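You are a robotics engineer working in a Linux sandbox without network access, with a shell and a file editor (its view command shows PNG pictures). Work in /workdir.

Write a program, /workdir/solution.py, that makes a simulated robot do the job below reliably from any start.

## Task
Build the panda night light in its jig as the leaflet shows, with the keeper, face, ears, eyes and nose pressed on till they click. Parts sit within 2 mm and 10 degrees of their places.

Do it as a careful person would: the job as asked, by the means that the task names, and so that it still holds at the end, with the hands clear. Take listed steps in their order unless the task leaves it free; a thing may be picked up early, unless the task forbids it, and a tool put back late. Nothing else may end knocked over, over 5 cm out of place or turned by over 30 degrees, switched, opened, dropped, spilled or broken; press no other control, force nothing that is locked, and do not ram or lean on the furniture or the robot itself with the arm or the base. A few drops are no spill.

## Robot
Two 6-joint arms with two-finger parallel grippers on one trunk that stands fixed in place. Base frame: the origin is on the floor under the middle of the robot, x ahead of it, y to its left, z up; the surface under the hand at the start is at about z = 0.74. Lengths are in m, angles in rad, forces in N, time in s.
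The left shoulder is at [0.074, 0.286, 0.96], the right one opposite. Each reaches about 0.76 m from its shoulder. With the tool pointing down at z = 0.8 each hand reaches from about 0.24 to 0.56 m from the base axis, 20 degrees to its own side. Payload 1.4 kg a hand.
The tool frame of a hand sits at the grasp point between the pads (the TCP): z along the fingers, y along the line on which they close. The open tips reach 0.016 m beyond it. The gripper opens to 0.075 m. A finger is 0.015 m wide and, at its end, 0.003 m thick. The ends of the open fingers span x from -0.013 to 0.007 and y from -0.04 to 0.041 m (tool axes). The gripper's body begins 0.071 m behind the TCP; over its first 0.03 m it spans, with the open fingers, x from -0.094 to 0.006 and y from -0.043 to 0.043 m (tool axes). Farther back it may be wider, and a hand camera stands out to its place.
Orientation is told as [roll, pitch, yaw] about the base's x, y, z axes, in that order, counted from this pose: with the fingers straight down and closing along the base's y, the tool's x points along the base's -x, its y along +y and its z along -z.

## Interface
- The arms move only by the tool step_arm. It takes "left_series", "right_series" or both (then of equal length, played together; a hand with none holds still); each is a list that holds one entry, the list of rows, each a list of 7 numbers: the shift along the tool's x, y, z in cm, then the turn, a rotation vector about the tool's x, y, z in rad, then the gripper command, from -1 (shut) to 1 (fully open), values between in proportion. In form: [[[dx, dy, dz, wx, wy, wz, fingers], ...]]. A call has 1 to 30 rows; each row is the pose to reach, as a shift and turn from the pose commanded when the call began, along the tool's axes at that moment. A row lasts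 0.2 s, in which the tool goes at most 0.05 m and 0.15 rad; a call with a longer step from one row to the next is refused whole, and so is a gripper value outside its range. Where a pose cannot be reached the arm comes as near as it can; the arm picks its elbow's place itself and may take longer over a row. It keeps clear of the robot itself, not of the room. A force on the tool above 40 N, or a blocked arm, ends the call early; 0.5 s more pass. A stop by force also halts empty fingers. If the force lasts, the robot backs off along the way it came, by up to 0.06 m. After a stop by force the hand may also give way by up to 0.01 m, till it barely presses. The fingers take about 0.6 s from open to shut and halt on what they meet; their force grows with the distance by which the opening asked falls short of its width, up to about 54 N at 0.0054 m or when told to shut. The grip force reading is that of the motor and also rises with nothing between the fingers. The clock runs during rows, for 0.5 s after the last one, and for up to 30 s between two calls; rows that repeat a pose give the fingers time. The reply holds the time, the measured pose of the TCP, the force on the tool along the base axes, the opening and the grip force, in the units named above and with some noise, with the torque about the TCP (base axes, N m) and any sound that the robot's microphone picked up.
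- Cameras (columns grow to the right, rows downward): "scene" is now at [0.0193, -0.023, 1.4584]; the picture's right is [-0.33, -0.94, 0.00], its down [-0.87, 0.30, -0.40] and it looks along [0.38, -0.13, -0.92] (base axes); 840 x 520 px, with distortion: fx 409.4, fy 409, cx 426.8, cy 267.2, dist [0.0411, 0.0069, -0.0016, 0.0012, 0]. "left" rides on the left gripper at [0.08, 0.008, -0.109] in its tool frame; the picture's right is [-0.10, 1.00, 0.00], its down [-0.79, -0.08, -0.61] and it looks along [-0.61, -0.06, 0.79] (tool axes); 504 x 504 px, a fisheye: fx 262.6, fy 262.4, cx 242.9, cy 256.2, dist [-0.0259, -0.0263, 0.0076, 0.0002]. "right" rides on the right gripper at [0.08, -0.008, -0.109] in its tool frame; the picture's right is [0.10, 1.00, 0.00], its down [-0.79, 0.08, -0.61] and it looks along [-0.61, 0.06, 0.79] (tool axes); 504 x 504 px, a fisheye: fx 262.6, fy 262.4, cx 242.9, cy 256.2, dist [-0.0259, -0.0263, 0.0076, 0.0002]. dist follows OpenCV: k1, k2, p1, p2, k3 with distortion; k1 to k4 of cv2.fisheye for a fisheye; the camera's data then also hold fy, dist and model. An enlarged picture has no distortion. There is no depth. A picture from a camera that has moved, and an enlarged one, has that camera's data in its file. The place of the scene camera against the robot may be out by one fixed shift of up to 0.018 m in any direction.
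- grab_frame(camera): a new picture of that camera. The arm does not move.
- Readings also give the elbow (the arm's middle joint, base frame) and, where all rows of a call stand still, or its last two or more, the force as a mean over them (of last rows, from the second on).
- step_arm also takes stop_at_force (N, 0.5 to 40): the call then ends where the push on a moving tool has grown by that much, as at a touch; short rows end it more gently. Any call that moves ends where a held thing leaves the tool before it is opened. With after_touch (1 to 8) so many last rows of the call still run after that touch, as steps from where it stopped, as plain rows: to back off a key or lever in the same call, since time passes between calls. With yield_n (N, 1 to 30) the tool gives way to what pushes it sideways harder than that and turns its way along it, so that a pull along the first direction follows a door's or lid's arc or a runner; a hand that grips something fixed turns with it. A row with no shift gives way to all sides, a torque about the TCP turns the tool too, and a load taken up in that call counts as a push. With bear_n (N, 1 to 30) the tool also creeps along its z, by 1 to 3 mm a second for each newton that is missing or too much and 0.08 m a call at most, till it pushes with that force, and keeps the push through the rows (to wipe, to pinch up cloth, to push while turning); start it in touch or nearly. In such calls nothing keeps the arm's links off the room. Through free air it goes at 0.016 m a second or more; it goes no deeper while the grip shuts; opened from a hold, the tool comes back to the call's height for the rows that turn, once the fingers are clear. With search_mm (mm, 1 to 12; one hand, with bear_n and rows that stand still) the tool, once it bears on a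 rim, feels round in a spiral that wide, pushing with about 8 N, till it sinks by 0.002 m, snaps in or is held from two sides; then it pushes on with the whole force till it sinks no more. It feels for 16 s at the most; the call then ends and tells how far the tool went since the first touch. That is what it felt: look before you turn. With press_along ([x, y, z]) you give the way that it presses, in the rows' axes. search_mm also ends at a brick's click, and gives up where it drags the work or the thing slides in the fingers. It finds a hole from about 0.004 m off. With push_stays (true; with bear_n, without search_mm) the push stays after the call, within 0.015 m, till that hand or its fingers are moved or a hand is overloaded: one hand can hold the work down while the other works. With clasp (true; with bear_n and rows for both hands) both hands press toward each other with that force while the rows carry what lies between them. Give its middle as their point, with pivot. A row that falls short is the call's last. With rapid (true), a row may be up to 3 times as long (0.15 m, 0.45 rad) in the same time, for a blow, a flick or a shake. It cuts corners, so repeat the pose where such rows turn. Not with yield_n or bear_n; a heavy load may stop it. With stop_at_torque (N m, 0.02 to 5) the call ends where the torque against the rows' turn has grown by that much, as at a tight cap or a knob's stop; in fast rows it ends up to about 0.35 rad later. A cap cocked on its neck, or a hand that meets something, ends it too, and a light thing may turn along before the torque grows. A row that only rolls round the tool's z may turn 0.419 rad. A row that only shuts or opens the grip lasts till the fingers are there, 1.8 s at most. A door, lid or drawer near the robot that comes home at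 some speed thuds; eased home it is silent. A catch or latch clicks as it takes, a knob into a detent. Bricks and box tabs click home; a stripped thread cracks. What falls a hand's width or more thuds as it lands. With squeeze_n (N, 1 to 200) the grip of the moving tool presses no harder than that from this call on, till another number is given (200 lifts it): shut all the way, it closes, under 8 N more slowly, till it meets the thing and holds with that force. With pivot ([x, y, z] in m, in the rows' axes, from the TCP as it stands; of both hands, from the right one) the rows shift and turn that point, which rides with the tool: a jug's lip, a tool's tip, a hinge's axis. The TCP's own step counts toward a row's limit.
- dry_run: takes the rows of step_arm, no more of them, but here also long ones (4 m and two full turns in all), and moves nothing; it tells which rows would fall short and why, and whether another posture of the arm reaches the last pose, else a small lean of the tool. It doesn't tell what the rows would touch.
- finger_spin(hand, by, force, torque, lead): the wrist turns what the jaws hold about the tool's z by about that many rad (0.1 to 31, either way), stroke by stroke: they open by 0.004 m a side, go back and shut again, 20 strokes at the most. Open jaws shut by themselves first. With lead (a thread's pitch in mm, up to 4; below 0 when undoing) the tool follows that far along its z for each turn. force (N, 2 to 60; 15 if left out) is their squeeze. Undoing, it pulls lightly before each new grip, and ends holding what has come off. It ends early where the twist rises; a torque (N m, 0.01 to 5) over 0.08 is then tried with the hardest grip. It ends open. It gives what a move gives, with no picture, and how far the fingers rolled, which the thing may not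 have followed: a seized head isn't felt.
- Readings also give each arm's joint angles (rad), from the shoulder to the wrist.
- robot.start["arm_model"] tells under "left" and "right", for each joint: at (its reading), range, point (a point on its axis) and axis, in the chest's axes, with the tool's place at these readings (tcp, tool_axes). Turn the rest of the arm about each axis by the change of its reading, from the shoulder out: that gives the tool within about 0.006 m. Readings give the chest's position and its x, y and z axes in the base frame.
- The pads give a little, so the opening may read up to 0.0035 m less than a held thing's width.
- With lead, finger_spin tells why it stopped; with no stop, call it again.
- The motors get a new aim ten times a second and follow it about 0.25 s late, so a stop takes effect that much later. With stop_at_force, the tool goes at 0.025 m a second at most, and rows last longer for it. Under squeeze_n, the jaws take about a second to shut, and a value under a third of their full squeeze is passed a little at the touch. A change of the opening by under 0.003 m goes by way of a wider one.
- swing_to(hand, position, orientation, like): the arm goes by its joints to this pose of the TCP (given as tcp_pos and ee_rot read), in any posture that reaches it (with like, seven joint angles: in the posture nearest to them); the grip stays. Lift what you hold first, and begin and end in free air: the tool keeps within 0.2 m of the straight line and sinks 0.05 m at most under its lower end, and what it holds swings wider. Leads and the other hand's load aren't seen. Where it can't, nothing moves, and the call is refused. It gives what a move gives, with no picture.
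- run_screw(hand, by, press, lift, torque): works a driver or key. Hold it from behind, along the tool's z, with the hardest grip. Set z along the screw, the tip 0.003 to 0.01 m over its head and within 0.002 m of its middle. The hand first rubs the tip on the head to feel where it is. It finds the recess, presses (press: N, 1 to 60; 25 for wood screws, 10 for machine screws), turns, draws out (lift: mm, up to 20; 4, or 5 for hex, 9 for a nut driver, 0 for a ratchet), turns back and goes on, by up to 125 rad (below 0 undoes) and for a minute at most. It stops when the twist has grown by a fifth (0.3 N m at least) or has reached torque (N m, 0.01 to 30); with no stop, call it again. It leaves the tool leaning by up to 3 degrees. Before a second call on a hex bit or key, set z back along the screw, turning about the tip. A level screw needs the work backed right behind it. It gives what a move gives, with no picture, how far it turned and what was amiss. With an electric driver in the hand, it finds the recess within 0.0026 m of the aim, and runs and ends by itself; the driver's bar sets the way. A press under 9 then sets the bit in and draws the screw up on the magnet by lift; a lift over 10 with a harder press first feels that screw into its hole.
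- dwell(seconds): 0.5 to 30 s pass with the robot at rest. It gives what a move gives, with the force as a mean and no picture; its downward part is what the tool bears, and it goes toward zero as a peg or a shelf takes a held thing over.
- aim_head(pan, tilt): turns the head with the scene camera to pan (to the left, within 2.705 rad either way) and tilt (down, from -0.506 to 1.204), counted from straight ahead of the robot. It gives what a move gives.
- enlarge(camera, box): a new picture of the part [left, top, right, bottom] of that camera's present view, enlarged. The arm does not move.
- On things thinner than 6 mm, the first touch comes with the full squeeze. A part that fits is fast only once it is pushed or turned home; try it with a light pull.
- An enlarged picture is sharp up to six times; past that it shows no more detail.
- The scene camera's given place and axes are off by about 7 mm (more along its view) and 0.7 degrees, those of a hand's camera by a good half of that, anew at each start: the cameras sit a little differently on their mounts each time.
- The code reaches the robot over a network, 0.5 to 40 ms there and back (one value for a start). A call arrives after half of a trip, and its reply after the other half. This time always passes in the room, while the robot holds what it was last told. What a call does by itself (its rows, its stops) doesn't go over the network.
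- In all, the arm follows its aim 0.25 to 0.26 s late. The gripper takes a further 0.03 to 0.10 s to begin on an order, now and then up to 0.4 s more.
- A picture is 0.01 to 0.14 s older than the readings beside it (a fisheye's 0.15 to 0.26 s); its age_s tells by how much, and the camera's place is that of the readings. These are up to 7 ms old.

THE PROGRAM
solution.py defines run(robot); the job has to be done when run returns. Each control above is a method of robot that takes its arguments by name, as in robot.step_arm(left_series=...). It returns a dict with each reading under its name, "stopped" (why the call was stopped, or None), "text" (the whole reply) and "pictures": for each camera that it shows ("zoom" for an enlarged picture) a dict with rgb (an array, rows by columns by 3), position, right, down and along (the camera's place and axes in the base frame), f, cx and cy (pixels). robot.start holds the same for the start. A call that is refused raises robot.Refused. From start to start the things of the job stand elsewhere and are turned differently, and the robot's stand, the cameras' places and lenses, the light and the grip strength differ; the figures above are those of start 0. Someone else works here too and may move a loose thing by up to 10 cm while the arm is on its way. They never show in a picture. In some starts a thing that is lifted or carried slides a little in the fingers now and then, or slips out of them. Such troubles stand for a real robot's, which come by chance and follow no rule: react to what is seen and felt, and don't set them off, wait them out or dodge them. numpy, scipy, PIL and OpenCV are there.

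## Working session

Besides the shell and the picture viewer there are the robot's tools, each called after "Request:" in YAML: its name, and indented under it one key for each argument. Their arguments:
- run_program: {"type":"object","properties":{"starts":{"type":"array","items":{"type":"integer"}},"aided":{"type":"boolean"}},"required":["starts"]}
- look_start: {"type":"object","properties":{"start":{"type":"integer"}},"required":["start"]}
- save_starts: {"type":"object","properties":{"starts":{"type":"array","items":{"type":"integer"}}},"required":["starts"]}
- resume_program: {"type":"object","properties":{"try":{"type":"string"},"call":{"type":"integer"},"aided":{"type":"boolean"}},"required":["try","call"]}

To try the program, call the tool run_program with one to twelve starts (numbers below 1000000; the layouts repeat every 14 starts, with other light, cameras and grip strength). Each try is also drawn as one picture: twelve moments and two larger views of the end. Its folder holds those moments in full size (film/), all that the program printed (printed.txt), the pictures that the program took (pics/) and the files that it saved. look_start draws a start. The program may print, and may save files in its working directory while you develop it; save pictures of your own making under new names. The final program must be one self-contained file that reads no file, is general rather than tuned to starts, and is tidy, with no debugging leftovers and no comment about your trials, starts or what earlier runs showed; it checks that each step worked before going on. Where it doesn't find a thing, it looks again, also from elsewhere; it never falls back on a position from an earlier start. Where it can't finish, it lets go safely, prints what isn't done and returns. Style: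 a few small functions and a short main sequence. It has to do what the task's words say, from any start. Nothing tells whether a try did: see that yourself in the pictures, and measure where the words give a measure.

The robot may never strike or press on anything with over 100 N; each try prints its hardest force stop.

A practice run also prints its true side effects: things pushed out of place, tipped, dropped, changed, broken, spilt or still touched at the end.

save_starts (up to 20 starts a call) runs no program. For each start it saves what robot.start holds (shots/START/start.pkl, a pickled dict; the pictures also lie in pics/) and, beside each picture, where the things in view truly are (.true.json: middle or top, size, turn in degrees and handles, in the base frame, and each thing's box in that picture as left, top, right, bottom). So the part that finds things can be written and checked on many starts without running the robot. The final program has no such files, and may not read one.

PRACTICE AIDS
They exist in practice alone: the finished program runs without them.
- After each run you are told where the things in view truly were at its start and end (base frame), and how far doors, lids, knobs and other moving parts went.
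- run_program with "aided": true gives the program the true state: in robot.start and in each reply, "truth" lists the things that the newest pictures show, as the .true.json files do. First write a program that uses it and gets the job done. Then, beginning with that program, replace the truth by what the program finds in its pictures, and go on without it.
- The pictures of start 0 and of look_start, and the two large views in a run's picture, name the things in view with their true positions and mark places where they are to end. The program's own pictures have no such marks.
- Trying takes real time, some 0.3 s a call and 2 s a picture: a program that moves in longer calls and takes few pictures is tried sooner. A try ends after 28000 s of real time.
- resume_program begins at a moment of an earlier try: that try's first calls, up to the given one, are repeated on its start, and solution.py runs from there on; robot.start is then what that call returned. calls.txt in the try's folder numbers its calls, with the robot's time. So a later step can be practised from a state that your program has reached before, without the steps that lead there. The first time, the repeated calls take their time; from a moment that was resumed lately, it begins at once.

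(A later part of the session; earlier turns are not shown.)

```bash
cd /workdir; ls; wc -l src/*.py; cat build.sh; cat src/z_dev.py src/x_run.py src/y_main.py
```

```text
a.txt
b.txt
build.sh
c1.py
c2.py
c3.py
c4.py
c5.py
cal.pkl
dev.py
dv.py
e1.py
e2.py
e3.py
e4.py
ed.py
exp.py
kin.py
l2.sh
lg.sh
m.png
mont.py
old
p1.py
p2.pkl
p2.py
p3.py
parts.pkl
pfit.py
pics
plot.py
runs
shell_par.pkl
shots
solution.py
src
src_bak3
src_bak4
src_bak5
src_bak6
src_bak7
src_bak8
start0
t10.py
t11.py
t12.py
t13.py
t14.py
t15.py
t16.py
t17.py
t18.py
t19.py
t2.py
t20.py
t21.py
t22.py
t23.py
t24.py
t25.py
t26.py
t27.py
t28.py
t29.py
t30.py
t31.py
t32.py
t33.py
t34.py
t35.py
t36.py
t37.py
t5.py
t6.py
t7.py
t8.py
t9.py
tab.py
tail.py
tb.py
vis.py
w1.py
   86 src/a_geo.py
  203 src/b_shape.py
  189 src/c_view.py
  219 src/d_arm.py
  186 src/e_bench.py
  192 src/f_plan.py
  444 src/g_job.py
    9 src/x_data.py
   24 src/x_exp.py
   32 src/x_run.py
    4 src/y_main.py
   24 src/z_dev.py
 1612 total
#!/bin/bash
# build.sh [extra files]: solution.py from the library and the given dev files
cd /workdir; cat src/[a-w]_*.py "$@" > solution.py; python3 -c "import ast;ast.parse(open('solution.py').read())"
import pickle, time, traceback
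np.set_printoptions(precision=2, suppress=True, linewidth=200)
LOG, SEEN = [], []
def slim(r): return {a: b for a, b in r.items() if a not in ("pictures", "truth", "arm_model")}
def mm(d): return np.r_[d[:3] / MM, d[3:] / DEG]
def draw(v, items, z=2, gain=1):
    im = cv2.resize(np.clip(v.image[..., ::-1] * float(gain), 0, 255).astype(np.uint8), None, fx=z, fy=z, interpolation=cv2.INTER_CUBIC)
    for k, it in enumerate(items):
        for p in v.edges(*it)[1]: cv2.circle(im, tuple(int(x) for x in ((p + .5) * z - .5) * 16), 16, [(0, 0, 255), (0, 255, 0), (255, 0, 255), (255, 255, 0)][k % 4], -1, cv2.LINE_AA, 4)
    return im

class TimeUp(BaseException): pass
CAP = 1900
def say(*a): print(*a, flush=True)
def TRACE(arm):
    r = arm.reply
    if r['time'] > CAP: raise TimeUp()
    for line in r['text'].split('\n'):
        if not line.startswith(('time', 'left_', 'right_', 'chest', 'head', 'truth')) and line.strip() and 'joints allow' not in line and 'so far' not in line and r['time'] > 0: say('   text', r['time'], line[:150])
SHOT = [0]
def show(tag, v, items):
    SHOT[0] += 1; name = f'v{SHOT[0]:03d}_{tag}'
    im = draw(v, items, 1.5, 1.2); cv2.putText(im, name, (4, 22), 0, .8, (0, 255, 255), 2); cv2.imwrite(name + '.jpg', im)
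    pickle.dump((v.picture, v.camera, [it[1] for it in items]), open(name + '.pkl', 'wb'))
import sys, os
def keep(job, k):
    arms = [{a: v for a, v in vars(arm).items() if a in ('mount', 'told_mount', 'error', 'doubt', 'drag', 'aim', 'opening', 'lens')} for arm in job.arms]
    b = job.bench
    pickle.dump(dict(arms=arms, lens=job.lens, eye=job.eye, jig=b.jig, leaflet=b.leaflet, plate=b.plate, time=max(a.reply['time'] for a in job.arms)), open(f'state{k}.pkl', 'wb'))
def restore(job, f, k):
    s = pickle.load(open(f, 'rb')); job.lens, job.eye = s['lens'], s['eye']
    job.bench = Bench(s['jig'], s['leaflet']); job.bench.plate = s['plate']
    job.bench.built = [(kind, s['jig'] @ place) for kind, place in STEPS[:k]]
    for arm, d in zip(job.arms, s['arms']): vars(arm).update(d)
class Tap:
    def __init__(self, robot): self.robot, self.start, self.Refused, self.file = robot, robot.start, robot.Refused, open('tap.pkl', 'wb')
    def __getattr__(self, name):
        def call(**a):
            r = getattr(self.robot, name)(**a); pickle.dump((name, a, slim(r), r.get('truth'), time.process_time()), self.file); self.file.flush(); return r
        return call
def run(robot):
    out = sys.stdout; sys.stdout = open('log.txt', 'w'); bad = []
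    try:
        job = Job(Tap(robot))
        job.prepare()
        for k, (kind, place) in enumerate(STEPS):
            keep(job, k)
            try:
                job.install(kind, place)
            except Trouble as t:
                say('GAVE UP', t); bad.append(kind.name); job.recover()
                if kind is FACES or len(bad) > 1: break
        job.park()
    except (Exception, TimeUp):
        traceback.print_exc(file=sys.stdout); print(traceback.format_exc()[-200:], file=out)
    print('not in:', bad, file=out)
def run(robot):
    job = Job(robot)
    for kind, place in STEPS:
        job.install(kind, place)
```

```bash
cd /workdir; cat src/a_geo.py src/b_shape.py
```

```text
"""Builds the panda night light: finds each part by camera, picks it up, turns it upright and seats it."""
import re
from collections import namedtuple
from contextlib import suppress

import cv2
import numpy as np
from numpy.linalg import inv, norm
from scipy.ndimage import gaussian_filter1d
from scipy.spatial import ConvexHull
from scipy.spatial.distance import cdist
from scipy.spatial.transform import Rotation

MM = 0.001
DEG = np.pi / 180
X, Y, Z = np.eye(3)
DOWN = np.diag([-1.0, 1.0, -1.0])


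class Trouble(Exception):
    """A step did not work out; it may be tried again."""


class Stopped(Trouble):
    """An arm was stopped by what it met."""


# ---------------------------------------------------------------- poses

def unit(v):
    return v / norm(v, axis=-1, keepdims=True)


def rot(v):
    return Rotation.from_rotvec(v).as_matrix()


def rotvec(R):
    return Rotation.from_matrix(R).as_rotvec()


def pose(p=(0, 0, 0), R=np.eye(3)):
    """4 x 4 poses from places and rotations, one or many."""
    p, R = np.asarray(p, float), np.asarray(R, float)
    T = np.zeros(np.broadcast_shapes(p.shape[:-1], R.shape[:-2]) + (4, 4))
    T[..., :3, :3], T[..., :3, 3], T[..., 3, 3] = R, p, 1
    return T


def spot(x, y, z):
    return pose(np.array([x, y, z]) * MM)


def turn(axis, angles):
    return pose(R=rot(np.multiply.outer(angles, axis)))


def carry(T, p):
    """Points moved by a pose."""
    shift = T[..., :3, 3]
    return p @ np.swapaxes(T[..., :3, :3], -1, -2) + (shift[..., None, :] if np.ndim(p) > 1 else shift)


def diff(A, B):
    """The shift and the turn that lead from pose B to pose A."""
    return np.r_[A[:3, 3] - B[:3, 3], rotvec(A[:3, :3] @ B[:3, :3].T)]


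def nudge(T, d):
    return pose(T[:3, 3] + d[:3], rot(d[3:]) @ T[:3, :3])


def angle(a, b, axis):
    """The turn about the axis that leads from a to b."""
    along = (a * axis).sum(-1) * (b * axis).sum(-1)
    return np.arctan2((np.cross(a, b) * axis).sum(-1), (a * b).sum(-1) - along)


def grid(*ranges):
    return np.stack(np.meshgrid(*ranges, indexing="ij"), -1).reshape(-1, len(ranges))


def span(half, step):
    return np.arange(-int(half / step), int(half / step) + 1) * step


# ---------------------------------------------------------------- shapes (sizes in mm)

def oval(a, b, z, x=0, y=0, power=2.0, n=48):
    t = (np.arange(n) + 0.5) * 2 * np.pi / n
    r = (abs(np.cos(t)) ** power + abs(np.sin(t)) ** power) ** (-1 / power)
    return np.c_[x + a * r * np.cos(t), y + b * r * np.sin(t), np.full(n, z)] * MM


def disc(r, z, x=0, y=0):
    return oval(r, r, z, x, y)


def rect(a, b, z, x=0, y=0):
    return (np.array([[a, b, 0], [-a, b, 0], [-a, -b, 0], [a, -b, 0]]) + [x, y, z]) * MM


def block(a, b, low, high, x=0, y=0):
    return np.r_[rect(a, b, low, x, y), rect(a, b, high, x, y)]


def lathe(*profile, x=0, y=0):
    return np.vstack([disc(r, z, x, y) for r, z in profile])


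def egg(a, b, *profile):
    return np.vstack([oval(a - inset, b - inset, z, power=2.36, n=72) for inset, z in profile])


class Shape:
    """Convex solids and flat marks on them, with points sampled along all their edges."""

    def __init__(self, solids, marks=(), step=0.5 * MM, crease=72):
        self.corners, self.planes, edges = np.vstack(solids), [], []
        for points in solids:
            hull = ConvexHull(points)
            n = hull.equations[:, :3]
            self.planes.append(np.unique(hull.equations.round(7), axis=0))
            edges += [[points[ends[k - 1]], points[ends[k - 2]], n[f], n[g]]
                      for f, ends in enumerate(hull.simplices) for k, g in enumerate(hull.neighbors[f])
                      if g > f and n[f] @ n[g] < 0.99999]
        for mark in marks:
            n = unit(np.cross(mark[1] - mark[0], mark[2] - mark[1]))
            edges += [[p, q, n, n] for p, q in zip(mark, np.roll(mark, 1, 0))]
        p, q, n1, n2 = np.array(edges).transpose(1, 0, 2)
        count = np.ceil(norm(q - p, axis=1) / step).astype(int)
        i = np.repeat(np.arange(len(p)), count)
        self.piece, self.n1, self.n2 = (q - p)[i] / count[i, None], n1[i], n2[i]
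        self.points = p[i] + self.piece * np.concatenate([np.arange(k) + 0.5 for k in count])[:, None]
        bend = (self.n1 * self.n2).sum(1)
        self.marked = bend > 0.999999
        self.sharp = self.marked | (bend < np.cos(crease * DEG))
        self.buried = np.any([(self.points @ h[:, :3].T + h[:, 3]).max(1) < -0.05 * MM for h in self.planes], 0)
        self.middle = (self.corners.min(0) + self.corners.max(0)) / 2
        self.radius = norm(self.corners - self.middle, axis=1).max()

    def hides(self, eye, points):
        """Which of the points lie behind the solids, seen from the eye."""
        hidden = np.zeros(len(points), bool)
        points = points + unit(eye - points) * 0.6 * MM
        for h in self.planes:
            a, b = points @ h[:, :3].T + h[:, 3], h[:, :3] @ eye + h[:, 3]
            t = a / (a - b + 1e-15)
            hidden |= np.where(a > 0, np.where(b > 0, 9, t), 0).max(1) < np.where((b > 0) & (a <= 0), t, 1).min(1)
        return hidden

    def outline(self, eye):
        """The edge points that show from the eye."""
        front1, front2 = (((eye - self.points) * n).sum(1) > 0 for n in (self.n1, self.n2))
        i = np.flatnonzero((front1 != front2) | self.sharp & front1)
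        return i[self.marked[i] | ~(self.buried[i] | self.hides(eye, self.points[i]))]


def button(r, h, inset, bevel, rings=()):
    body, peg = lathe((r, 0), (r, h - bevel), (r - inset, h)), lathe((2.6, 0), (2.6, -5.2), (1.8, -6))
    return Shape([body, peg], [disc(ring, h) for ring in rings], crease=30)


def fingers(gap, sections):
    """Both fingers, from sections (z, front x, back x, thickness); each stretch is one solid."""
    rings = [[[front, 0, z], [front, thick, z], [back, 0, z]] for z, front, back, thick in sections]
    solids = [np.vstack(rings[:5])] + [np.vstack(pair) for pair in zip(rings[4:], rings[5:])]
    return Shape([(s * MM + Y * gap / 2) * [1, side, 1] for s in solids for side in (1, -1)], crease=180)


FINGER = [(16, 4, -5, 2.3), (15, 5.4, -6.5, 2.4), (13, 5.7, -8.3, 2.8), (0, 6.5, -19, 4.7), (-12, 6.5, -27, 6.4),
          (-62, 7, -90, 25)]
BOTH = (1, -1)
SHELL_SOLIDS = [egg(30.1, 38.1, (2, 0), (0, 2), (0, 14.5))] + [
    np.r_[lathe((8, 7.6), (8, 14.4), x=33.3, y=34.5 * s), lathe((6, 7.6), (6, 14.4), x=19, y=23 * s)] for s in BOTH]
SHELL_MARKS = ([egg(27.15, 35.3, (0, 14.5))] + [disc(3.06, 14.4, 33.3, 34.5 * s) for s in BOTH]
               + [rect(3.38, 0.95, 2.8, y=6.35 * s) for s in BOTH])
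SHELL = Shape(SHELL_SOLIDS, SHELL_MARKS)
JIG = Shape(SHELL_SOLIDS + [block(42, 52, -19.8, 0)] + [block(6, 17, 0, 6.2, x=36.4 * s) for s in BOTH]
            + [block(15, 6, 0, 6.2, y=44.35 * s) for s in BOTH], SHELL_MARKS, step=MM)
WALL = np.stack([egg(a, b, (0, z)) for a, b in ((30.1, 38.1), (27.15, 35.3)) for z in (0, 14.5)], 1)[::4]
HOLLOW_JIG = Shape([block(42, 52, -19.8, 0), egg(29, 37, (0, 0), (0, 2.8)), *SHELL_SOLIDS[1:],
                    *np.concatenate([WALL, np.roll(WALL, 1, 0)], 1)], step=20 * MM)
HOLDERS = Shape([block(11.4, 31.5, -20, -2.4, 10, 115), block(12, 75, -20, -13, -57, -135)], step=4 * MM)
LEAFLET = Shape([carry(turn(Y, 30 * DEG), block(1, 210, 0, 308, x=1))], step=4 * MM, crease=180)
HAND = Shape([block(57, 70, -250, 22, x=-43)], step=100 * MM)
SHOULDERS = Shape([block(108, 450, -30, 6)], step=100 * MM)
BLADE = Shape([np.r_[block(5, 2.9, 0, 8.1), rect(4.3, 2.2, 8.8)], block(3.15, 0.75, -18.3, 0)])
KEEPER = Shape([block(8.3, 12.65, 0.2, 11.85)], [rect(5.4, 9.95, 0.2)[::-1]])
CIRCUIT = Shape([egg(21.9, 30, (0, 0), (0, 1.56)), lathe((6.56, 1.56), (6.56, 10.2), (5.4, 11.4))],
                [disc(2.5, 1.56, y=22 * s) for s in BOTH])
FACE_SEAT = spot(0, 0, 14.5)
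FACE_SOLID = egg(30, 38, (0, 0), (0, 11.15), (1.3, 14.24), (3.33, 15.93))
FACE_MARKS = ([disc(2.8, 15.93, 5.05, 14.9 * s) for s in BOTH] + [disc(2.8, 15.93, -10.9)]
              + [disc(3.6, 16, -9.9, 23 * s) for s in BOTH])
FACE = Shape([FACE_SOLID], FACE_MARKS, step=MM)
HEAD = Shape([np.r_[SHELL_SOLIDS[0], carry(FACE_SEAT, FACE_SOLID)], *SHELL_SOLIDS[1:]],
             [*SHELL_MARKS[1:3], *(carry(FACE_SEAT, mark) for mark in FACE_MARKS)])
EAR = button(10.9, 10.9, 1.85, 2.25)
EYE = button(7.95, 7.9, 1.6, 2.1, rings=(3.48, 1.58))
NOSE = button(6, 7.9, 1.83, 1.8)
GRIP = [("hand", float, (4, 4)), ("width", float), ("hold", float)]


def lowest(hands):
    """The height of the fingertips' lowest corner."""
    return carry(hands, np.array([[x, 0, z] for z, *ends, _ in FINGER[:5] for x in ends]) * MM)[..., 2].min(-1)


def grips_on(band, azimuth, width, half, roll=0):
    """The ways to grip a part across a band of its height: the hand's pose, the width, and how much pad touches.
    Where the sides are round (half is 0), only a line touches; it must be well inside the pad."""
    pitch, x, z = grid(span(179, 7.5) * DEG, np.array([-4, -1, 2]) * MM, np.array([8, 10.5, 13, 15]) * MM).T
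    middle = spot(0, 0, np.mean(band)) @ turn(Z, azimuth * DEG)
    hands = middle @ turn(X, roll * DEG) @ turn(Y, pitch) @ pose(R=DOWN) @ pose(-np.c_[x, 0 * x, z])
    steep = hands[(abs(pitch) < 50 * DEG) & (abs(pitch) > 20 * DEG) & ((z == z.min()) | (z == z.max()))]
    hands = np.r_[hands, pose(np.outer((band[0] + 0.8) * MM - lowest(steep), Z)) @ steep]
    patch = grid(np.linspace(-1, 1, 5) * (half or 2), (-width / 2, width / 2), np.linspace(-0.5, 0.5, 12) * np.ptp(band))
    px, _, pz = np.moveaxis(carry(inv(hands) @ middle, patch * MM), -1, 0) / MM
    lines = ((pz < 15.5) & (px < 5) & (px > np.interp(pz, (0, 13, 16), (-19, -8, -5)))).reshape(-1, 5, 2, 12).mean(3)
    holds = (lines.mean(1) if half else lines.min(1)).min(1)
    return np.array([(hand, width * MM, hold) for hand, hold in zip(hands, holds) if hold > 0.3], GRIP)


class Kind:
    """A kind of part: its looks, the ways it can lie and be held, and how it goes in (mm, degrees, N).
    Let go in one of the `tipping` tilts, it falls into the rest of the given number.
    Only grips up to `widest` leave the fingers room at its seat; `skews` are rough grips, to get it out of a corner."""

    def __init__(self, name, shape, paint, area, sides, band, spins, rests, entry, push, snaps,
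                 tipping=(), widest=75, skews=()):
        self.name, self.shape, self.paint, self.area = name, shape, paint, area
        self.entry, self.push, self.snaps, self.round = entry * MM, push, snaps, spins > 2
        self.spins = turn(Z, np.arange(spins) * 2 * np.pi / spins)
        self.tilts = pose(R=rot(np.array([*rests, *(tilt for tilt, _ in tipping)]) * DEG))
        self.rests = self.tilts[:len(rests)]
        self.ups = np.vstack([Z, *(self.rests[:, None] @ self.spins)[..., 2, :3]])
        self.falls = np.array([*range(len(rests)), *(rest for _, rest in tipping)])
        self.grips, self.rough = (np.concatenate([grips_on(band, *side) for side in kind])
                                  for kind in (sides, [*sides, *skews]))
        self.seatable = (lowest(self.grips["hand"]) > (band[0] + 0.6) * MM) & (self.grips["width"] <= widest * MM)

    def slope(self, T):
        """How far a pose is tilted out of the nearest rest, and the pose in that rest."""
        up = T[:3, :3] @ self.ups[np.argmax(self.ups @ T[2, :3])]
        tilt, middle = np.arccos(min(up[2], 1)), pose(carry(T, self.shape.middle))
        return tilt, middle @ turn(unit(np.cross(up, Z) + 1e-12), tilt) @ inv(middle) @ T

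    def lies(self):
        """Orientations to try on a picture: each rest, level or leaning, turned all round."""
        if self.round:
            tilts = [*self.rests[2:], *turn(Y, np.array([18, 55, 70, 125]) * DEG)]
            return [*self.rests[:2], *(turn(Z, a * DEG) @ R for R in tilts for a in range(0, 360, 24))]
        leans = [np.eye(4), *(turn(axis, 23 * DEG) for axis in (X, -X, Y, -Y))]
        rests = [np.eye(4), *(R for R in self.rests if R[2, 2] < 0.9)]
        return [turn(Z, a * DEG) @ lean @ R for R in rests for lean in leans for a in range(0, 360, 20)]


def button_kind(name, shape, paint, area, r, side, tilts, push):
    """A round part on a peg; it rests upright, upside down, on its side and in the given tilts."""
    return Kind(name, shape, paint, area, [(0, 2 * r, 0)], (0, side), 24, [(0, a, 0) for a in (0, 180, 90, *tilts)],
                entry=6, push=push, snaps=True, tipping=[((0, 97.5, 0), 2)],
                skews=[(0, 2 * r + 1.5, 0, roll) for roll in (-20, 20)])


BLADES = Kind("blade", BLADE, "gold", 120, [(0, 5.8, 5), (90, 10, 3)], (0, 8), 2,
              [(90, 0, 0), (0, 90, 0)], entry=18.3, push=8, snaps=False)
KEEPERS = Kind("keeper", KEEPER, "orange", 520, [(0, 25.8, 8), (90, 17, 7)], (0, 11.8), 2,
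               [(0, 0, 0), (0, 90, 0), (90, 0, 0), (180, 0, 0)], entry=8.8, push=10, snaps=True,
               tipping=[((0, 30, 0), 0), ((30, 0, 0), 0), ((0, 105, 0), 1)], widest=20,
               skews=[(90 + a, 22, 0) for a in (-22, 22)] + [(a, 29, 0) for a in (-22, 22)]
               + [(0, 28, 8, roll) for roll in (-20, 20)])
CIRCUITS = Kind("circuit board", CIRCUIT, "green", 2000, [(a, 13.1, 0) for a in range(0, 180, 15)], (4, 10.2), 2,
                [(0, 0, 0)], entry=5.3, push=7, snaps=False)
FACES = Kind("face", FACE, "white", 4000, [(90, 60, 0), (270, 60, 0)], (0, 11.2), 1,
             [(0, 0, 0)], entry=5, push=10, snaps=True,
             skews=[(side + a, width, 0, roll) for side in (90, 270) for roll in (-10, 0, 10)
                    for a, width in ((-30, 66), (-15, 62), (0, 60), (15, 62), (30, 66))])
EARS = button_kind("ear", EAR, "black", 420, 11, 8.7, [33], push=0)
EYES = button_kind("eye", EYE, "black", 240, 8, 5.8, [44], push=6)
NOSES = button_kind("nose", NOSE, "pink", 160, 6, 6.1, [], push=6)

# The leaflet's steps, with each part's place in the jig's frame: x toward the ears, origin under the shell.
STEPS = [(BLADES, spot(0, 6.35, 2.8)), (BLADES, spot(0, -6.35, 2.8)), (KEEPERS, spot(0, 0, 2.8)),
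         (CIRCUITS, spot(0, 0, 15.5)), (FACES, FACE_SEAT),
         (EARS, spot(33.3, 34.5, 14.4)), (EARS, spot(33.3, -34.5, 14.4)),
         (EYES, spot(5.05, 14.9, 30.4)), (EYES, spot(5.05, -14.9, 30.4)), (NOSES, spot(-10.9, 0, 30.4))]
```

```bash
cd /workdir; cat src/c_view.py src/d_arm.py
```

```text
# ---------------------------------------------------------------- pictures

def camera_pose(picture):
    axes = np.c_[picture["right"], picture["down"], picture["along"]]
    return pose(picture["position"], Rotation.from_matrix(axes).as_matrix())


def project(picture, points):
    """Pixels of points given in the camera's frame."""
    xy, k = points[..., :2] / np.maximum(points[..., 2:], 1e-6), picture.get("dist")
    if picture.get("model") == "fisheye":
        r = norm(points[..., :2], axis=-1, keepdims=True) + 1e-12
        t = np.arctan2(r, points[..., 2:])
        xy = points[..., :2] / r * t * np.polyval([*k[::-1], 1], t * t)
    elif k is not None:
        xy = xy * np.polyval([k[1], k[0], 1], (xy ** 2).sum(-1, keepdims=True))
    return xy * [picture["f"], picture.get("fy", picture["f"])] + [picture["cx"], picture["cy"]]


PAINTS = {"white": (0.04, 0.04), "mat": (-0.22, 0.08), "wood": (0.31, 0.44), "orange": (0.6, 0.8),
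          "pink": (0.42, -0.02), "green": (-0.7, 0.5), "gold": (0.25, 0.9)}


def painted(rgb, paint, slack=1):
    """Which colours are nearest to a paint, going by the log ratios of red to green and green to blue."""
    hue = -np.diff(np.log(rgb + 10), axis=-1)
    far = {name: norm(hue - p, axis=-1) for name, p in PAINTS.items()}
    nearest = np.min([*far.values()], 0)
    if paint in ("black", "white"):
        return (far["white"] <= nearest) & ((rgb.max(-1) < 68) == (paint == "black"))
    return far[paint] <= nearest * slack


def sample(image, pixels):
    maps = np.float32(pixels).reshape(len(pixels), -1, 2)
    parts = [cv2.remap(image, maps[i:i + 30000], None, cv2.INTER_LINEAR, borderMode=cv2.BORDER_REPLICATE)
             for i in range(0, len(maps), 30000)]
    return np.concatenate(parts).reshape(pixels.shape[:-1] + image.shape[2:])


def body(points, T):
    """Those of a part's points that are not on its peg or stem."""
    above = carry(inv(T), points)[:, 2] > -0.5 * MM
    return points[above] if above.any() else points


def doubled(n):
    return np.c_[n[:, 0] ** 2 - n[:, 1] ** 2, 2 * n[:, 0] * n[:, 1]]


FINE = (1, 0.7, 0.5, 0.35, 0.25, 0.2)


class View:
    """A picture with its camera's pose; fits shapes to the edges in it."""

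    def __init__(self, picture, camera, covers=()):
        self.picture, self.camera, self.covers = picture, camera, list(covers)
        self.image, self.fields = picture["rgb"].astype(np.float32), {}

    def pixels(self, points):
        return project(self.picture, carry(inv(self.camera), points))

    def scale(self, T):
        return self.picture["f"] / norm(T[:3, 3] - self.camera[:3, 3])

    def shows(self, points, covers=()):
        u = self.pixels(points)
        seen = ((u > 3) & (u < np.array(self.image.shape[1::-1]) - 4)).all(1)
        for shape, T in [*self.covers, *covers]:
            seen[seen] = ~shape.hides(carry(inv(T), self.camera[:3, 3]), carry(inv(T), points[seen]))
        return seen

    def edges(self, shape, T, covers=()):
        """Points, pixels, normals and lengths of the pieces of edge that should show."""
        i = shape.outline(carry(inv(T), self.camera[:3, 3]))
        i = i[self.shows(carry(T, shape.points[i]), covers)]
        points = carry(T, shape.points[i])
        u = self.pixels(points)
        along = self.pixels(points + shape.piece[i] @ T[:3, :3].T) - u
        length = norm(along, axis=1) + 1e-9
        return points, u, along[:, ::-1] * [1, -1] / length[:, None], length

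    def field(self, blur, faint=0.25):
        """The direction of the edges at each pixel, as a doubled angle."""
        blur = max(1, round(blur / 2))
        if (blur, faint) not in self.fields:
            smooth = cv2.GaussianBlur(np.log(self.image + 20), (0, 0), blur)
            g = cv2.Sobel(smooth, -1, 1, 0) + 1j * cv2.Sobel(smooth, -1, 0, 1)
            z = (g * g).sum(2) / ((abs(g) ** 2).sum(2) + (faint / blur) ** 2)
            self.fields[blur, faint] = cv2.GaussianBlur(np.float32(np.dstack([z.real, z.imag])), (0, 0), blur)
        return self.fields[blur, faint]

    def scores(self, shape, T, shifts, blur, covers=(), paint=None):
        """How well the shape fits when moved by each of the shifts."""
        points, _, n, length = self.edges(shape, T, covers)
        if len(points) < 10:
            return np.zeros(len(shifts))
        i = np.searchsorted(np.cumsum(length), np.linspace(0, length.sum(), 122)[1:-1])
        found = sample(self.field(blur * self.scale(T)), self.pixels(points[i] + shifts[:, None]))
        tint = self.tint(paint, body(points[i], T)[::4] + shifts[:, None]) if paint else 1
        return (found * doubled(n[i])).sum(2).mean(1) * tint

    def sweep(self, shape, T, shifts, blur, covers=(), paint=None):
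        """How well the shape fits at best when moved by one of the shifts, and its pose then."""
        scores = self.scores(shape, T, shifts, blur, covers, paint)
        return scores.max(), pose(shifts[scores.argmax()]) @ T

    def locate(self, kind, T, shifts, give, covers=()):
        """How well a part near a pose matches, and where it is: the best of a few likely places."""
        scores, fits = self.scores(kind.shape, T, shifts, 0.8 * MM, covers, kind.paint), []
        ray = unit(T[:3, 3] - self.camera[:3, 3])
        for _ in range(3):
            shift = shifts[scores.argmax()]
            found = self.fit(kind.shape, pose(shift) @ T, give, T, covers, FINE)[1]
            fits.append((self.match(kind, found, covers), found))
            scores[norm(np.cross(shifts - shift, ray), axis=1) < 2 * MM] = -1
        return max(fits, key=lambda fit: fit[0])

    def around(self, T, across, deep, step):
        """Shifts across the line of sight to a pose, and along it."""
        ray = unit(T[:3, 3] - self.camera[:3, 3])
        right = unit(np.cross(self.camera[:3, 1], ray))
        steps = grid(span(across, step), span(across, step), span(deep, 4 * step))
        return steps @ np.array([right, np.cross(ray, right), ray])

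    def seek(self, u, n, reach):
        """The offset along n of the best edge near each pixel, and its weight."""
        k = span(reach * 1.5 + 4, 1)
        lines = u[:, None] + k[:, None] * n[:, None]
        profile = sum(sample(self.image, lines + j * n[:, None, ::-1] * [1, -1]) for j in (-1.5, 0, 1.5)) / 3
        slope = norm(gaussian_filter1d(profile, 1, axis=1, order=1), axis=2)
        contrast = (slope / (gaussian_filter1d(profile.mean(2), 2, axis=1) + 20))[:, 1:-1]
        a, b, c = slope[:, :-2], slope[:, 1:-1], slope[:, 2:]
        merit = ((b > a) & (b >= c)) * np.sqrt(contrast) * np.exp(-0.5 * (k[1:-1] / reach) ** 2)
        best = np.arange(len(u)), merit.argmax(1)
        offset = k[1:-1][best[1]] + np.clip(0.5 * (a - c)[best] / ((a - 2 * b + c)[best] - 1e-9), -1, 1)
        return offset, (merit[best] > 0) * contrast[best] ** 2 / (contrast[best] ** 2 + 0.04 ** 2)

    def fit(self, shape, T, spread, prior=None, covers=(), reaches=(2, 1.4, 1, 0.7, 0.5, 0.35, 0.25, 0.25)):
        """The share of the edges found, and the pose that lays the shape on them."""
        prior, trust = T if prior is None else prior, np.diag(1 / np.square([*spread, 0.15 * MM / shape.radius]))
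        for reach in reaches:
            points, u, n, length = self.edges(shape, T, covers)
            if len(points) < 10:
                return 0, T
            slack = max(reach * MM * self.scale(T), 1.5) / 3
            offset, weight = self.seek(u, n, 3 * slack)
            moves = [*np.eye(3)] + [np.cross(axis, points - T[:3, 3]) for axis in np.eye(3)]
            moves.append(points - points.mean(0))  # the shape's size is not known exactly either
            J = np.array([((self.pixels(points + m * 1e-5) - u) * n).sum(1) * 1e5 for m in moves]).T
            step = np.zeros(7)
            for _ in range(4):
                w = weight * np.minimum(length, 6) / 12 / (slack + (offset - J @ step) ** 2 / slack) ** 2
                step = np.linalg.solve(J.T * w @ J + trust, J.T * w @ offset + trust @ [*diff(prior, T), 0])
            T = nudge(T, step[:6])
        return np.average(weight * (abs(offset - J @ step) < 1.2), weights=length), T

    def tint(self, paint, outlines):
        """How well the picture has a paint just inside outlines, from 0 to 1."""
        if paint not in self.fields:
            self.fields[paint] = np.float32(painted(cv2.GaussianBlur(self.image, (0, 0), 0.7), paint, 1.8))
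        inside = 0.8 * outlines + 0.2 * outlines.mean(-2, keepdims=True)
        return np.minimum(sample(self.fields[paint], self.pixels(inside)).mean(-1) / 0.4, 1)

    def match(self, kind, T, covers=()):
        """How well the picture shows a part in a pose: its edges, their way and its paint."""
        points, u, n, length = self.edges(kind.shape, T, covers)
        if len(points) < 10:
            return 0
        found = (sample(self.field(0, 0.12), u) * doubled(n)).sum(1)
        seen = length.sum() / self.scale(T) / (4.25 * MM * np.sqrt(kind.area))
        return np.average(found, weights=length) * self.tint(kind.paint, body(points, T)) * min(seen, 2) ** 0.3


def spread(shift, lift, tilt, spin):
    """How far a pose may be off: in mm sideways and in height, in degrees of tilt and about the vertical."""
    return np.array([shift * MM, shift * MM, lift * MM, tilt * DEG, tilt * DEG, spin * DEG])


def enlarge(robot, name, lens, point, radius):
    """An enlarged picture of the room round a point, which is given in the camera's frame."""
    size = np.array(lens["rgb"].shape[1::-1])
    half = np.clip(radius / norm(point) * lens["f"] / size[1], 1 / 12, 0.49) * size
    middle = np.clip(project(lens, point), half, size - half)
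    box = [int(v) for v in (*(middle - half), *(middle + half))]
    return robot.enlarge(camera=name, box=box)["pictures"]["zoom"]


# ---------------------------------------------------------------- arms

STIFFNESS = np.array([80, 80, 90, 20, 10, 10])              # N m / rad
DRAG = np.array([0.007, 0.026, 0.016, 0.012, 0.010, 0.010])  # rad by which a sliding joint trails its aim
SLIDE = np.array([0.01, 0.03, 0.025, 0.03, 0.02, 0.02])    # rad that a joint needs to slide evenly
STROKE = 0.028
CHEST = pose((0, 0, 0.96))


def way_in(T):
    """The way a hand comes down on a part: as steeply as its fingers' plane allows."""
    closing = T[..., :3, 1]
    return unit(closing * closing[..., 2:] - Z)


def lifted(T, height):
    return pose(-way_in(T) * height) @ T


class Listener:
    """The robot, with a count of the clicks that its replies tell of; a pop undoes one."""

    def __init__(self, robot):
        self.robot, self.start, self.clicks = robot, robot.start, 0

    def __getattr__(self, name):
        def call(**arguments):
            try:
                reply = getattr(self.robot, name)(**arguments)
            except self.robot.Refused as refusal:
                raise Trouble(f"{name} was refused: {refusal}") from refusal
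            for sound in re.findall("snap|click|pop", " ".join(re.findall("heard.*", reply["text"]))):
                self.clicks = max(0, self.clicks + (-1 if sound == "pop" else 1))
            return reply
        return call


class Chain:
    """An arm's kinematics as the robot reads them."""

    def __init__(self, start, side):
        model, real = start["arm_model"][side], [0, 1, 3, 4, 5, 6]
        chest = pose(start["chest position"], Rotation.from_matrix(np.transpose(start["chest axes"])).as_matrix())
        self.at, self.range, point, axis = (np.array(model[key])[real] for key in ("at", "range", "point", "axis"))
        self.point, self.axis = carry(chest, point), unit(axis) @ chest[:3, :3].T
        self.tool = chest @ pose(model["tcp"], Rotation.from_matrix(np.transpose(model["tool_axes"])).as_matrix())

    def forward(self, q):
        """Tool poses for joint angles."""
        T = np.eye(4)
        for point, axis, angles in zip(self.point, self.axis, np.transpose(q - self.at)):
            T = T @ pose(point) @ turn(axis, angles) @ pose(-point)
        return T @ self.tool

    def jacobian(self, q):
        T = self.forward(q + np.eye(7, 6) * 1e-6)
        return np.c_[T[:6, :3, 3] - T[6, :3, 3], rotvec(T[:6, :3, :3] @ T[6, :3, :3].T)].T * 1e6

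    def inverse(self, T):
        """Joint angles for tool poses, and how far they stay from the arm's limits."""
        p, a, n = self.point, self.axis, self.axis[1]
        wrist = p[5] + a[5] * ((p[4] - p[5]) @ a[5])
        moved = np.reshape(T, (-1, 4, 4)) @ inv(self.tool)
        reach = carry(moved, wrist) - p[0]
        swing = angle(np.cross(n, Z), reach, a[0])
        back = rot(-swing[:, None] * a[0])
        reach, R = np.einsum("nij,nj->ni", back, reach) + p[0], back @ moved[:, :3, :3]
        pointing = R @ a[5]
        hinge = unit(np.cross(n, pointing)) * np.sign(np.cross(n, a[5]) @ a[4])
        pitch = angle(a[4], hinge, n)
        pitched = rot(pitch[:, None] * n)
        yaw, roll = angle(pitched @ a[5], pointing, hinge), angle(hinge, R @ a[4], pointing)
        upper, fore, aim = (v @ (np.cross(n, Z) - 1j * Z)
                            for v in (p[2] - p[1], p[3] - p[2], reach + pitched @ (p[3] - wrist) - p[1]))
        bend = np.arccos(np.clip((abs(aim) ** 2 - abs(upper) ** 2 - abs(fore) ** 2) / abs(2 * upper * fore), -1, 1))
        elbow = np.maximum(bend, 0.3) - np.angle(fore / upper)
        shoulder = np.angle(aim / (upper + fore * np.exp(1j * elbow)))
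        middle, half = self.range.mean(1), np.ptp(self.range, axis=1) / 2
        q = (self.at + np.c_[swing, shoulder, elbow, pitch - shoulder - elbow, yaw, roll] - middle + np.pi) \
            % (2 * np.pi) - np.pi
        room = np.minimum((half - abs(q)).min(1), (bend - 0.3) / 2)
        return (np.clip(q, -half, half) + middle).reshape(np.shape(T)[:-2] + (6,)), room.reshape(np.shape(T)[:-2])


class Arm:
    """One arm with its camera; it learns how far its hand truly is from where it is read."""

    def __init__(self, robot, side):
        self.robot, self.side, self.chain = robot, side, Chain(robot.start, side)
        self.lens = robot.start["pictures"][side]
        self.load = None
        self.note(robot.start)
        self.mount = self.told_mount = inv(self.chain.forward(self.q)) @ camera_pose(self.lens)
        self.error = np.zeros(18)  # joint offsets; shift and turn of the arm's foot; the same of the tool
        self.doubt = np.diag(np.square(np.repeat([0.015, 0.04, 14 * MM, 0.012, 1.5 * MM, 0.007], 3)))
        self.drag, self.stroke, self.strokes = np.array([DRAG, DRAG]), None, 0
        self.aim, self.opening = self.q, 0.075

    def note(self, reply):
        R = Rotation.from_euler("xyz", reply[self.side + "_ee_rot"]).as_matrix() @ DOWN
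        self.q = self.chain.inverse(pose(reply[self.side + "_tcp_pos"], R))[0]
        self.reply, self.gap = reply, reply[self.side + "_finger_gap"]
        TRACE(self)

    def tool(self, q=None, error=None):
        """The hand's true pose at joint readings."""
        q, e = self.q if q is None else q, self.error if error is None else error
        return nudge(CHEST, e[6:12]) @ inv(CHEST) @ self.chain.forward(q + e[:6]) @ pose(e[12:15], rot(e[15:]))

    def joints(self, T):
        e = self.error
        q, room = self.chain.inverse(CHEST @ inv(nudge(CHEST, e[6:12])) @ T @ inv(pose(e[12:15], rot(e[15:]))))
        return q - e[:6], room

    def learn(self, seen, true):
        """Kalman step: a thing that stands at the pose `true` was just seen at the pose `seen`."""
        held = inv(self.tool()) @ seen
        H = np.array([diff(self.tool(error=self.error + e) @ held, seen) for e in np.eye(18) * 1e-5]).T * 1e5
        gain = self.doubt @ H.T @ inv(H @ self.doubt @ H.T + np.diag(spread(1, 1, 0.3, 0.2) ** 2))
        self.error, self.doubt = self.error + gain @ diff(true, seen), self.doubt - gain @ H @ self.doubt

    def look(self, point, radius):
        picture = enlarge(self.robot, self.side, self.lens, carry(inv(self.tool() @ self.mount), point), radius)
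        self.q = self.chain.inverse(camera_pose(picture) @ inv(self.told_mount))[0]
        return View(picture, self.tool() @ self.mount, [(fingers(self.gap, FINGER), self.tool())])

    def swing(self, q):
        """Goes to joint angles in one move; afterwards the arm's aim is known for sure."""
        T = self.chain.forward(q)
        turned = Rotation.from_matrix(T[:3, :3] @ DOWN).as_euler("xyz")
        self.note(self.robot.swing_to(hand=self.side, position=T[:3, 3].tolist(), orientation=turned.tolist()))
        self.aim = q

    def play(self, aims, pace=0.04, **options):
        """Sends joint angles, one set for each row, with more rows where the tool would go faster than `pace`."""
        aims = np.clip(aims, self.chain.range[:, 0] + 0.015, self.chain.range[:, 1] - 0.015)
        aims = np.vstack([self.ramp(start, end, pace) for start, end in zip([self.aim, *aims], aims)])
        grip = float(np.clip(self.opening / 0.0375 - 1, -1, 1))
        for i in range(0, len(aims), 30):
            steps, gap = inv(self.chain.forward(self.aim)) @ self.chain.forward(aims[i:i + 30]), self.gap
            rows = [[*(T[:3, 3] * 100).tolist(), *rotvec(T[:3, :3]).tolist(), grip] for T in steps]
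            self.note(self.robot.step_arm(**{self.side + "_series": [rows]}, **options))
            self.aim, why = aims[i:i + 30][-1], self.reply["stopped"]
            if why or "out of reach" in self.reply["text"]:
                self.aim = self.q
                if "left the tool" in str(why) and abs(self.gap - gap) < 1.5 * MM:
                    return self.play(aims[i + norm(aims[i:i + 30] - self.q, axis=1).argmin():], pace)
                raise (Stopped if why else Trouble)(f"the {self.side} arm was held up")

    def ramp(self, start, end, pace):
        speed = np.max([abs(self.chain.jacobian(q) @ (end - start)) for q in (start, (start + end) / 2, end)], 0)
        rows = int(max(norm(speed[:3]) / pace, norm(speed[3:]) / 0.12)) + 1
        return np.linspace(start, end, rows + 1)[1:]

    def grip(self, opening, **options):
        self.opening = opening
        self.play([self.aim] * (3 if opening else 5), **options)

    def prepare(self, T):
        """Lays out a straight way down to a pose on which every joint slides, so that friction repeats."""
        J = self.chain.jacobian(self.joints(T)[0])
        straight, tilt = np.linalg.solve(J, np.array([[*way_in(T) * STROKE, 0, 0, 0], [0, 0, 0, *J[3:, 1]]]).T).T
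        stroke = max((straight + tilt * a for a in span(0.07, 0.01)),
                     key=lambda s: min(1.2, *abs(s / SLIDE)[1:4]) - 4 * norm(J[3:] @ s))
        early = np.where(stroke < 0, -1, 1) * np.maximum(SLIDE - abs(stroke), 0)
        left = np.linspace(1, 0, 13)[:, None] ** 1.7
        self.stroke, self.strokes = -stroke * left - early * np.maximum(3 * left - 2, 0), 0

    def lead(self, down=True):
        """How far each joint's aim must run ahead of it on the stroke."""
        forward = (self.stroke[0] < 0) == down
        return np.where(forward, self.drag[0], -self.drag[1])

    def descend(self, T, free=True, beyond=0):
        """Comes down the stroke to a pose and slowly on beyond it; returns what is left to go.
        In free air, the joints' drag is learnt from that."""
        q = self.joints(T)[0]
        top, way = q + self.stroke[0] + self.lead(down=False), list(q + self.stroke[1:])
        for depth in np.linspace(0, 1, 1 + int(beyond / MM * 1.2)) ** 1.4 * beyond:
            way.append(self.joints(lifted(T, -depth))[0])
        self.play([top, top, top, *(way + self.lead())], 0.02)
        T = lifted(T, -beyond)
        if free:
            self.strokes += 1
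            for way, sign in enumerate((1, -1)):
                self.drag[way] += sign * (sign * self.stroke[0] < 0) * (q - self.q) / min(self.strokes, 2.5)
            self.drag = np.clip(self.drag, DRAG - 0.03, DRAG + 0.03)
        return diff(T, self.tool())

    def hover(self, T, within):
        """Comes down to a pose in free air till it is met."""
        return any(norm(self.descend(T)[:3]) < within and self.strokes > 1 for _ in range(4))

    def bend(self, force, lever=(0, 0, 0)):
        """How far the joints' springs must be wound for the hand to bear down, at a lever from its tool point."""
        return np.r_[Z, np.cross(lever, Z)] @ self.chain.jacobian(self.q) * -force / STIFFNESS

    def slide(self, T, pace=0.005, force=0):
        """Goes straight to a near pose."""
        step, rows = self.joints(T)[0] - self.q, int(norm(diff(T, self.tool())[:3]) / pace) + 2
        self.play(self.q + self.bend(force) + np.clip(3 * step, -DRAG, DRAG) + np.linspace(0 * step, step, rows))

    def rise(self, height):
        self.slide(lifted(self.tool(), height))

    def press(self, *forces, lever=(0, 0, 0)):
        """Bears down on what the hand touches, harder and harder till it clicks."""
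        for force in forces:
            if self.robot.clicks:
                return
            bend = self.bend(force, lever)
            with suppress(Stopped):
                self.play([self.q + bend + np.clip(bend, -DRAG, DRAG)] * 2, 0.008)
            say('  press', force, 'z %.1f' % (self.tool()[2, 3] / MM), self.reply[self.side + '_contact_force'])

    def relax(self):
        self.play([self.q] * 2)
```

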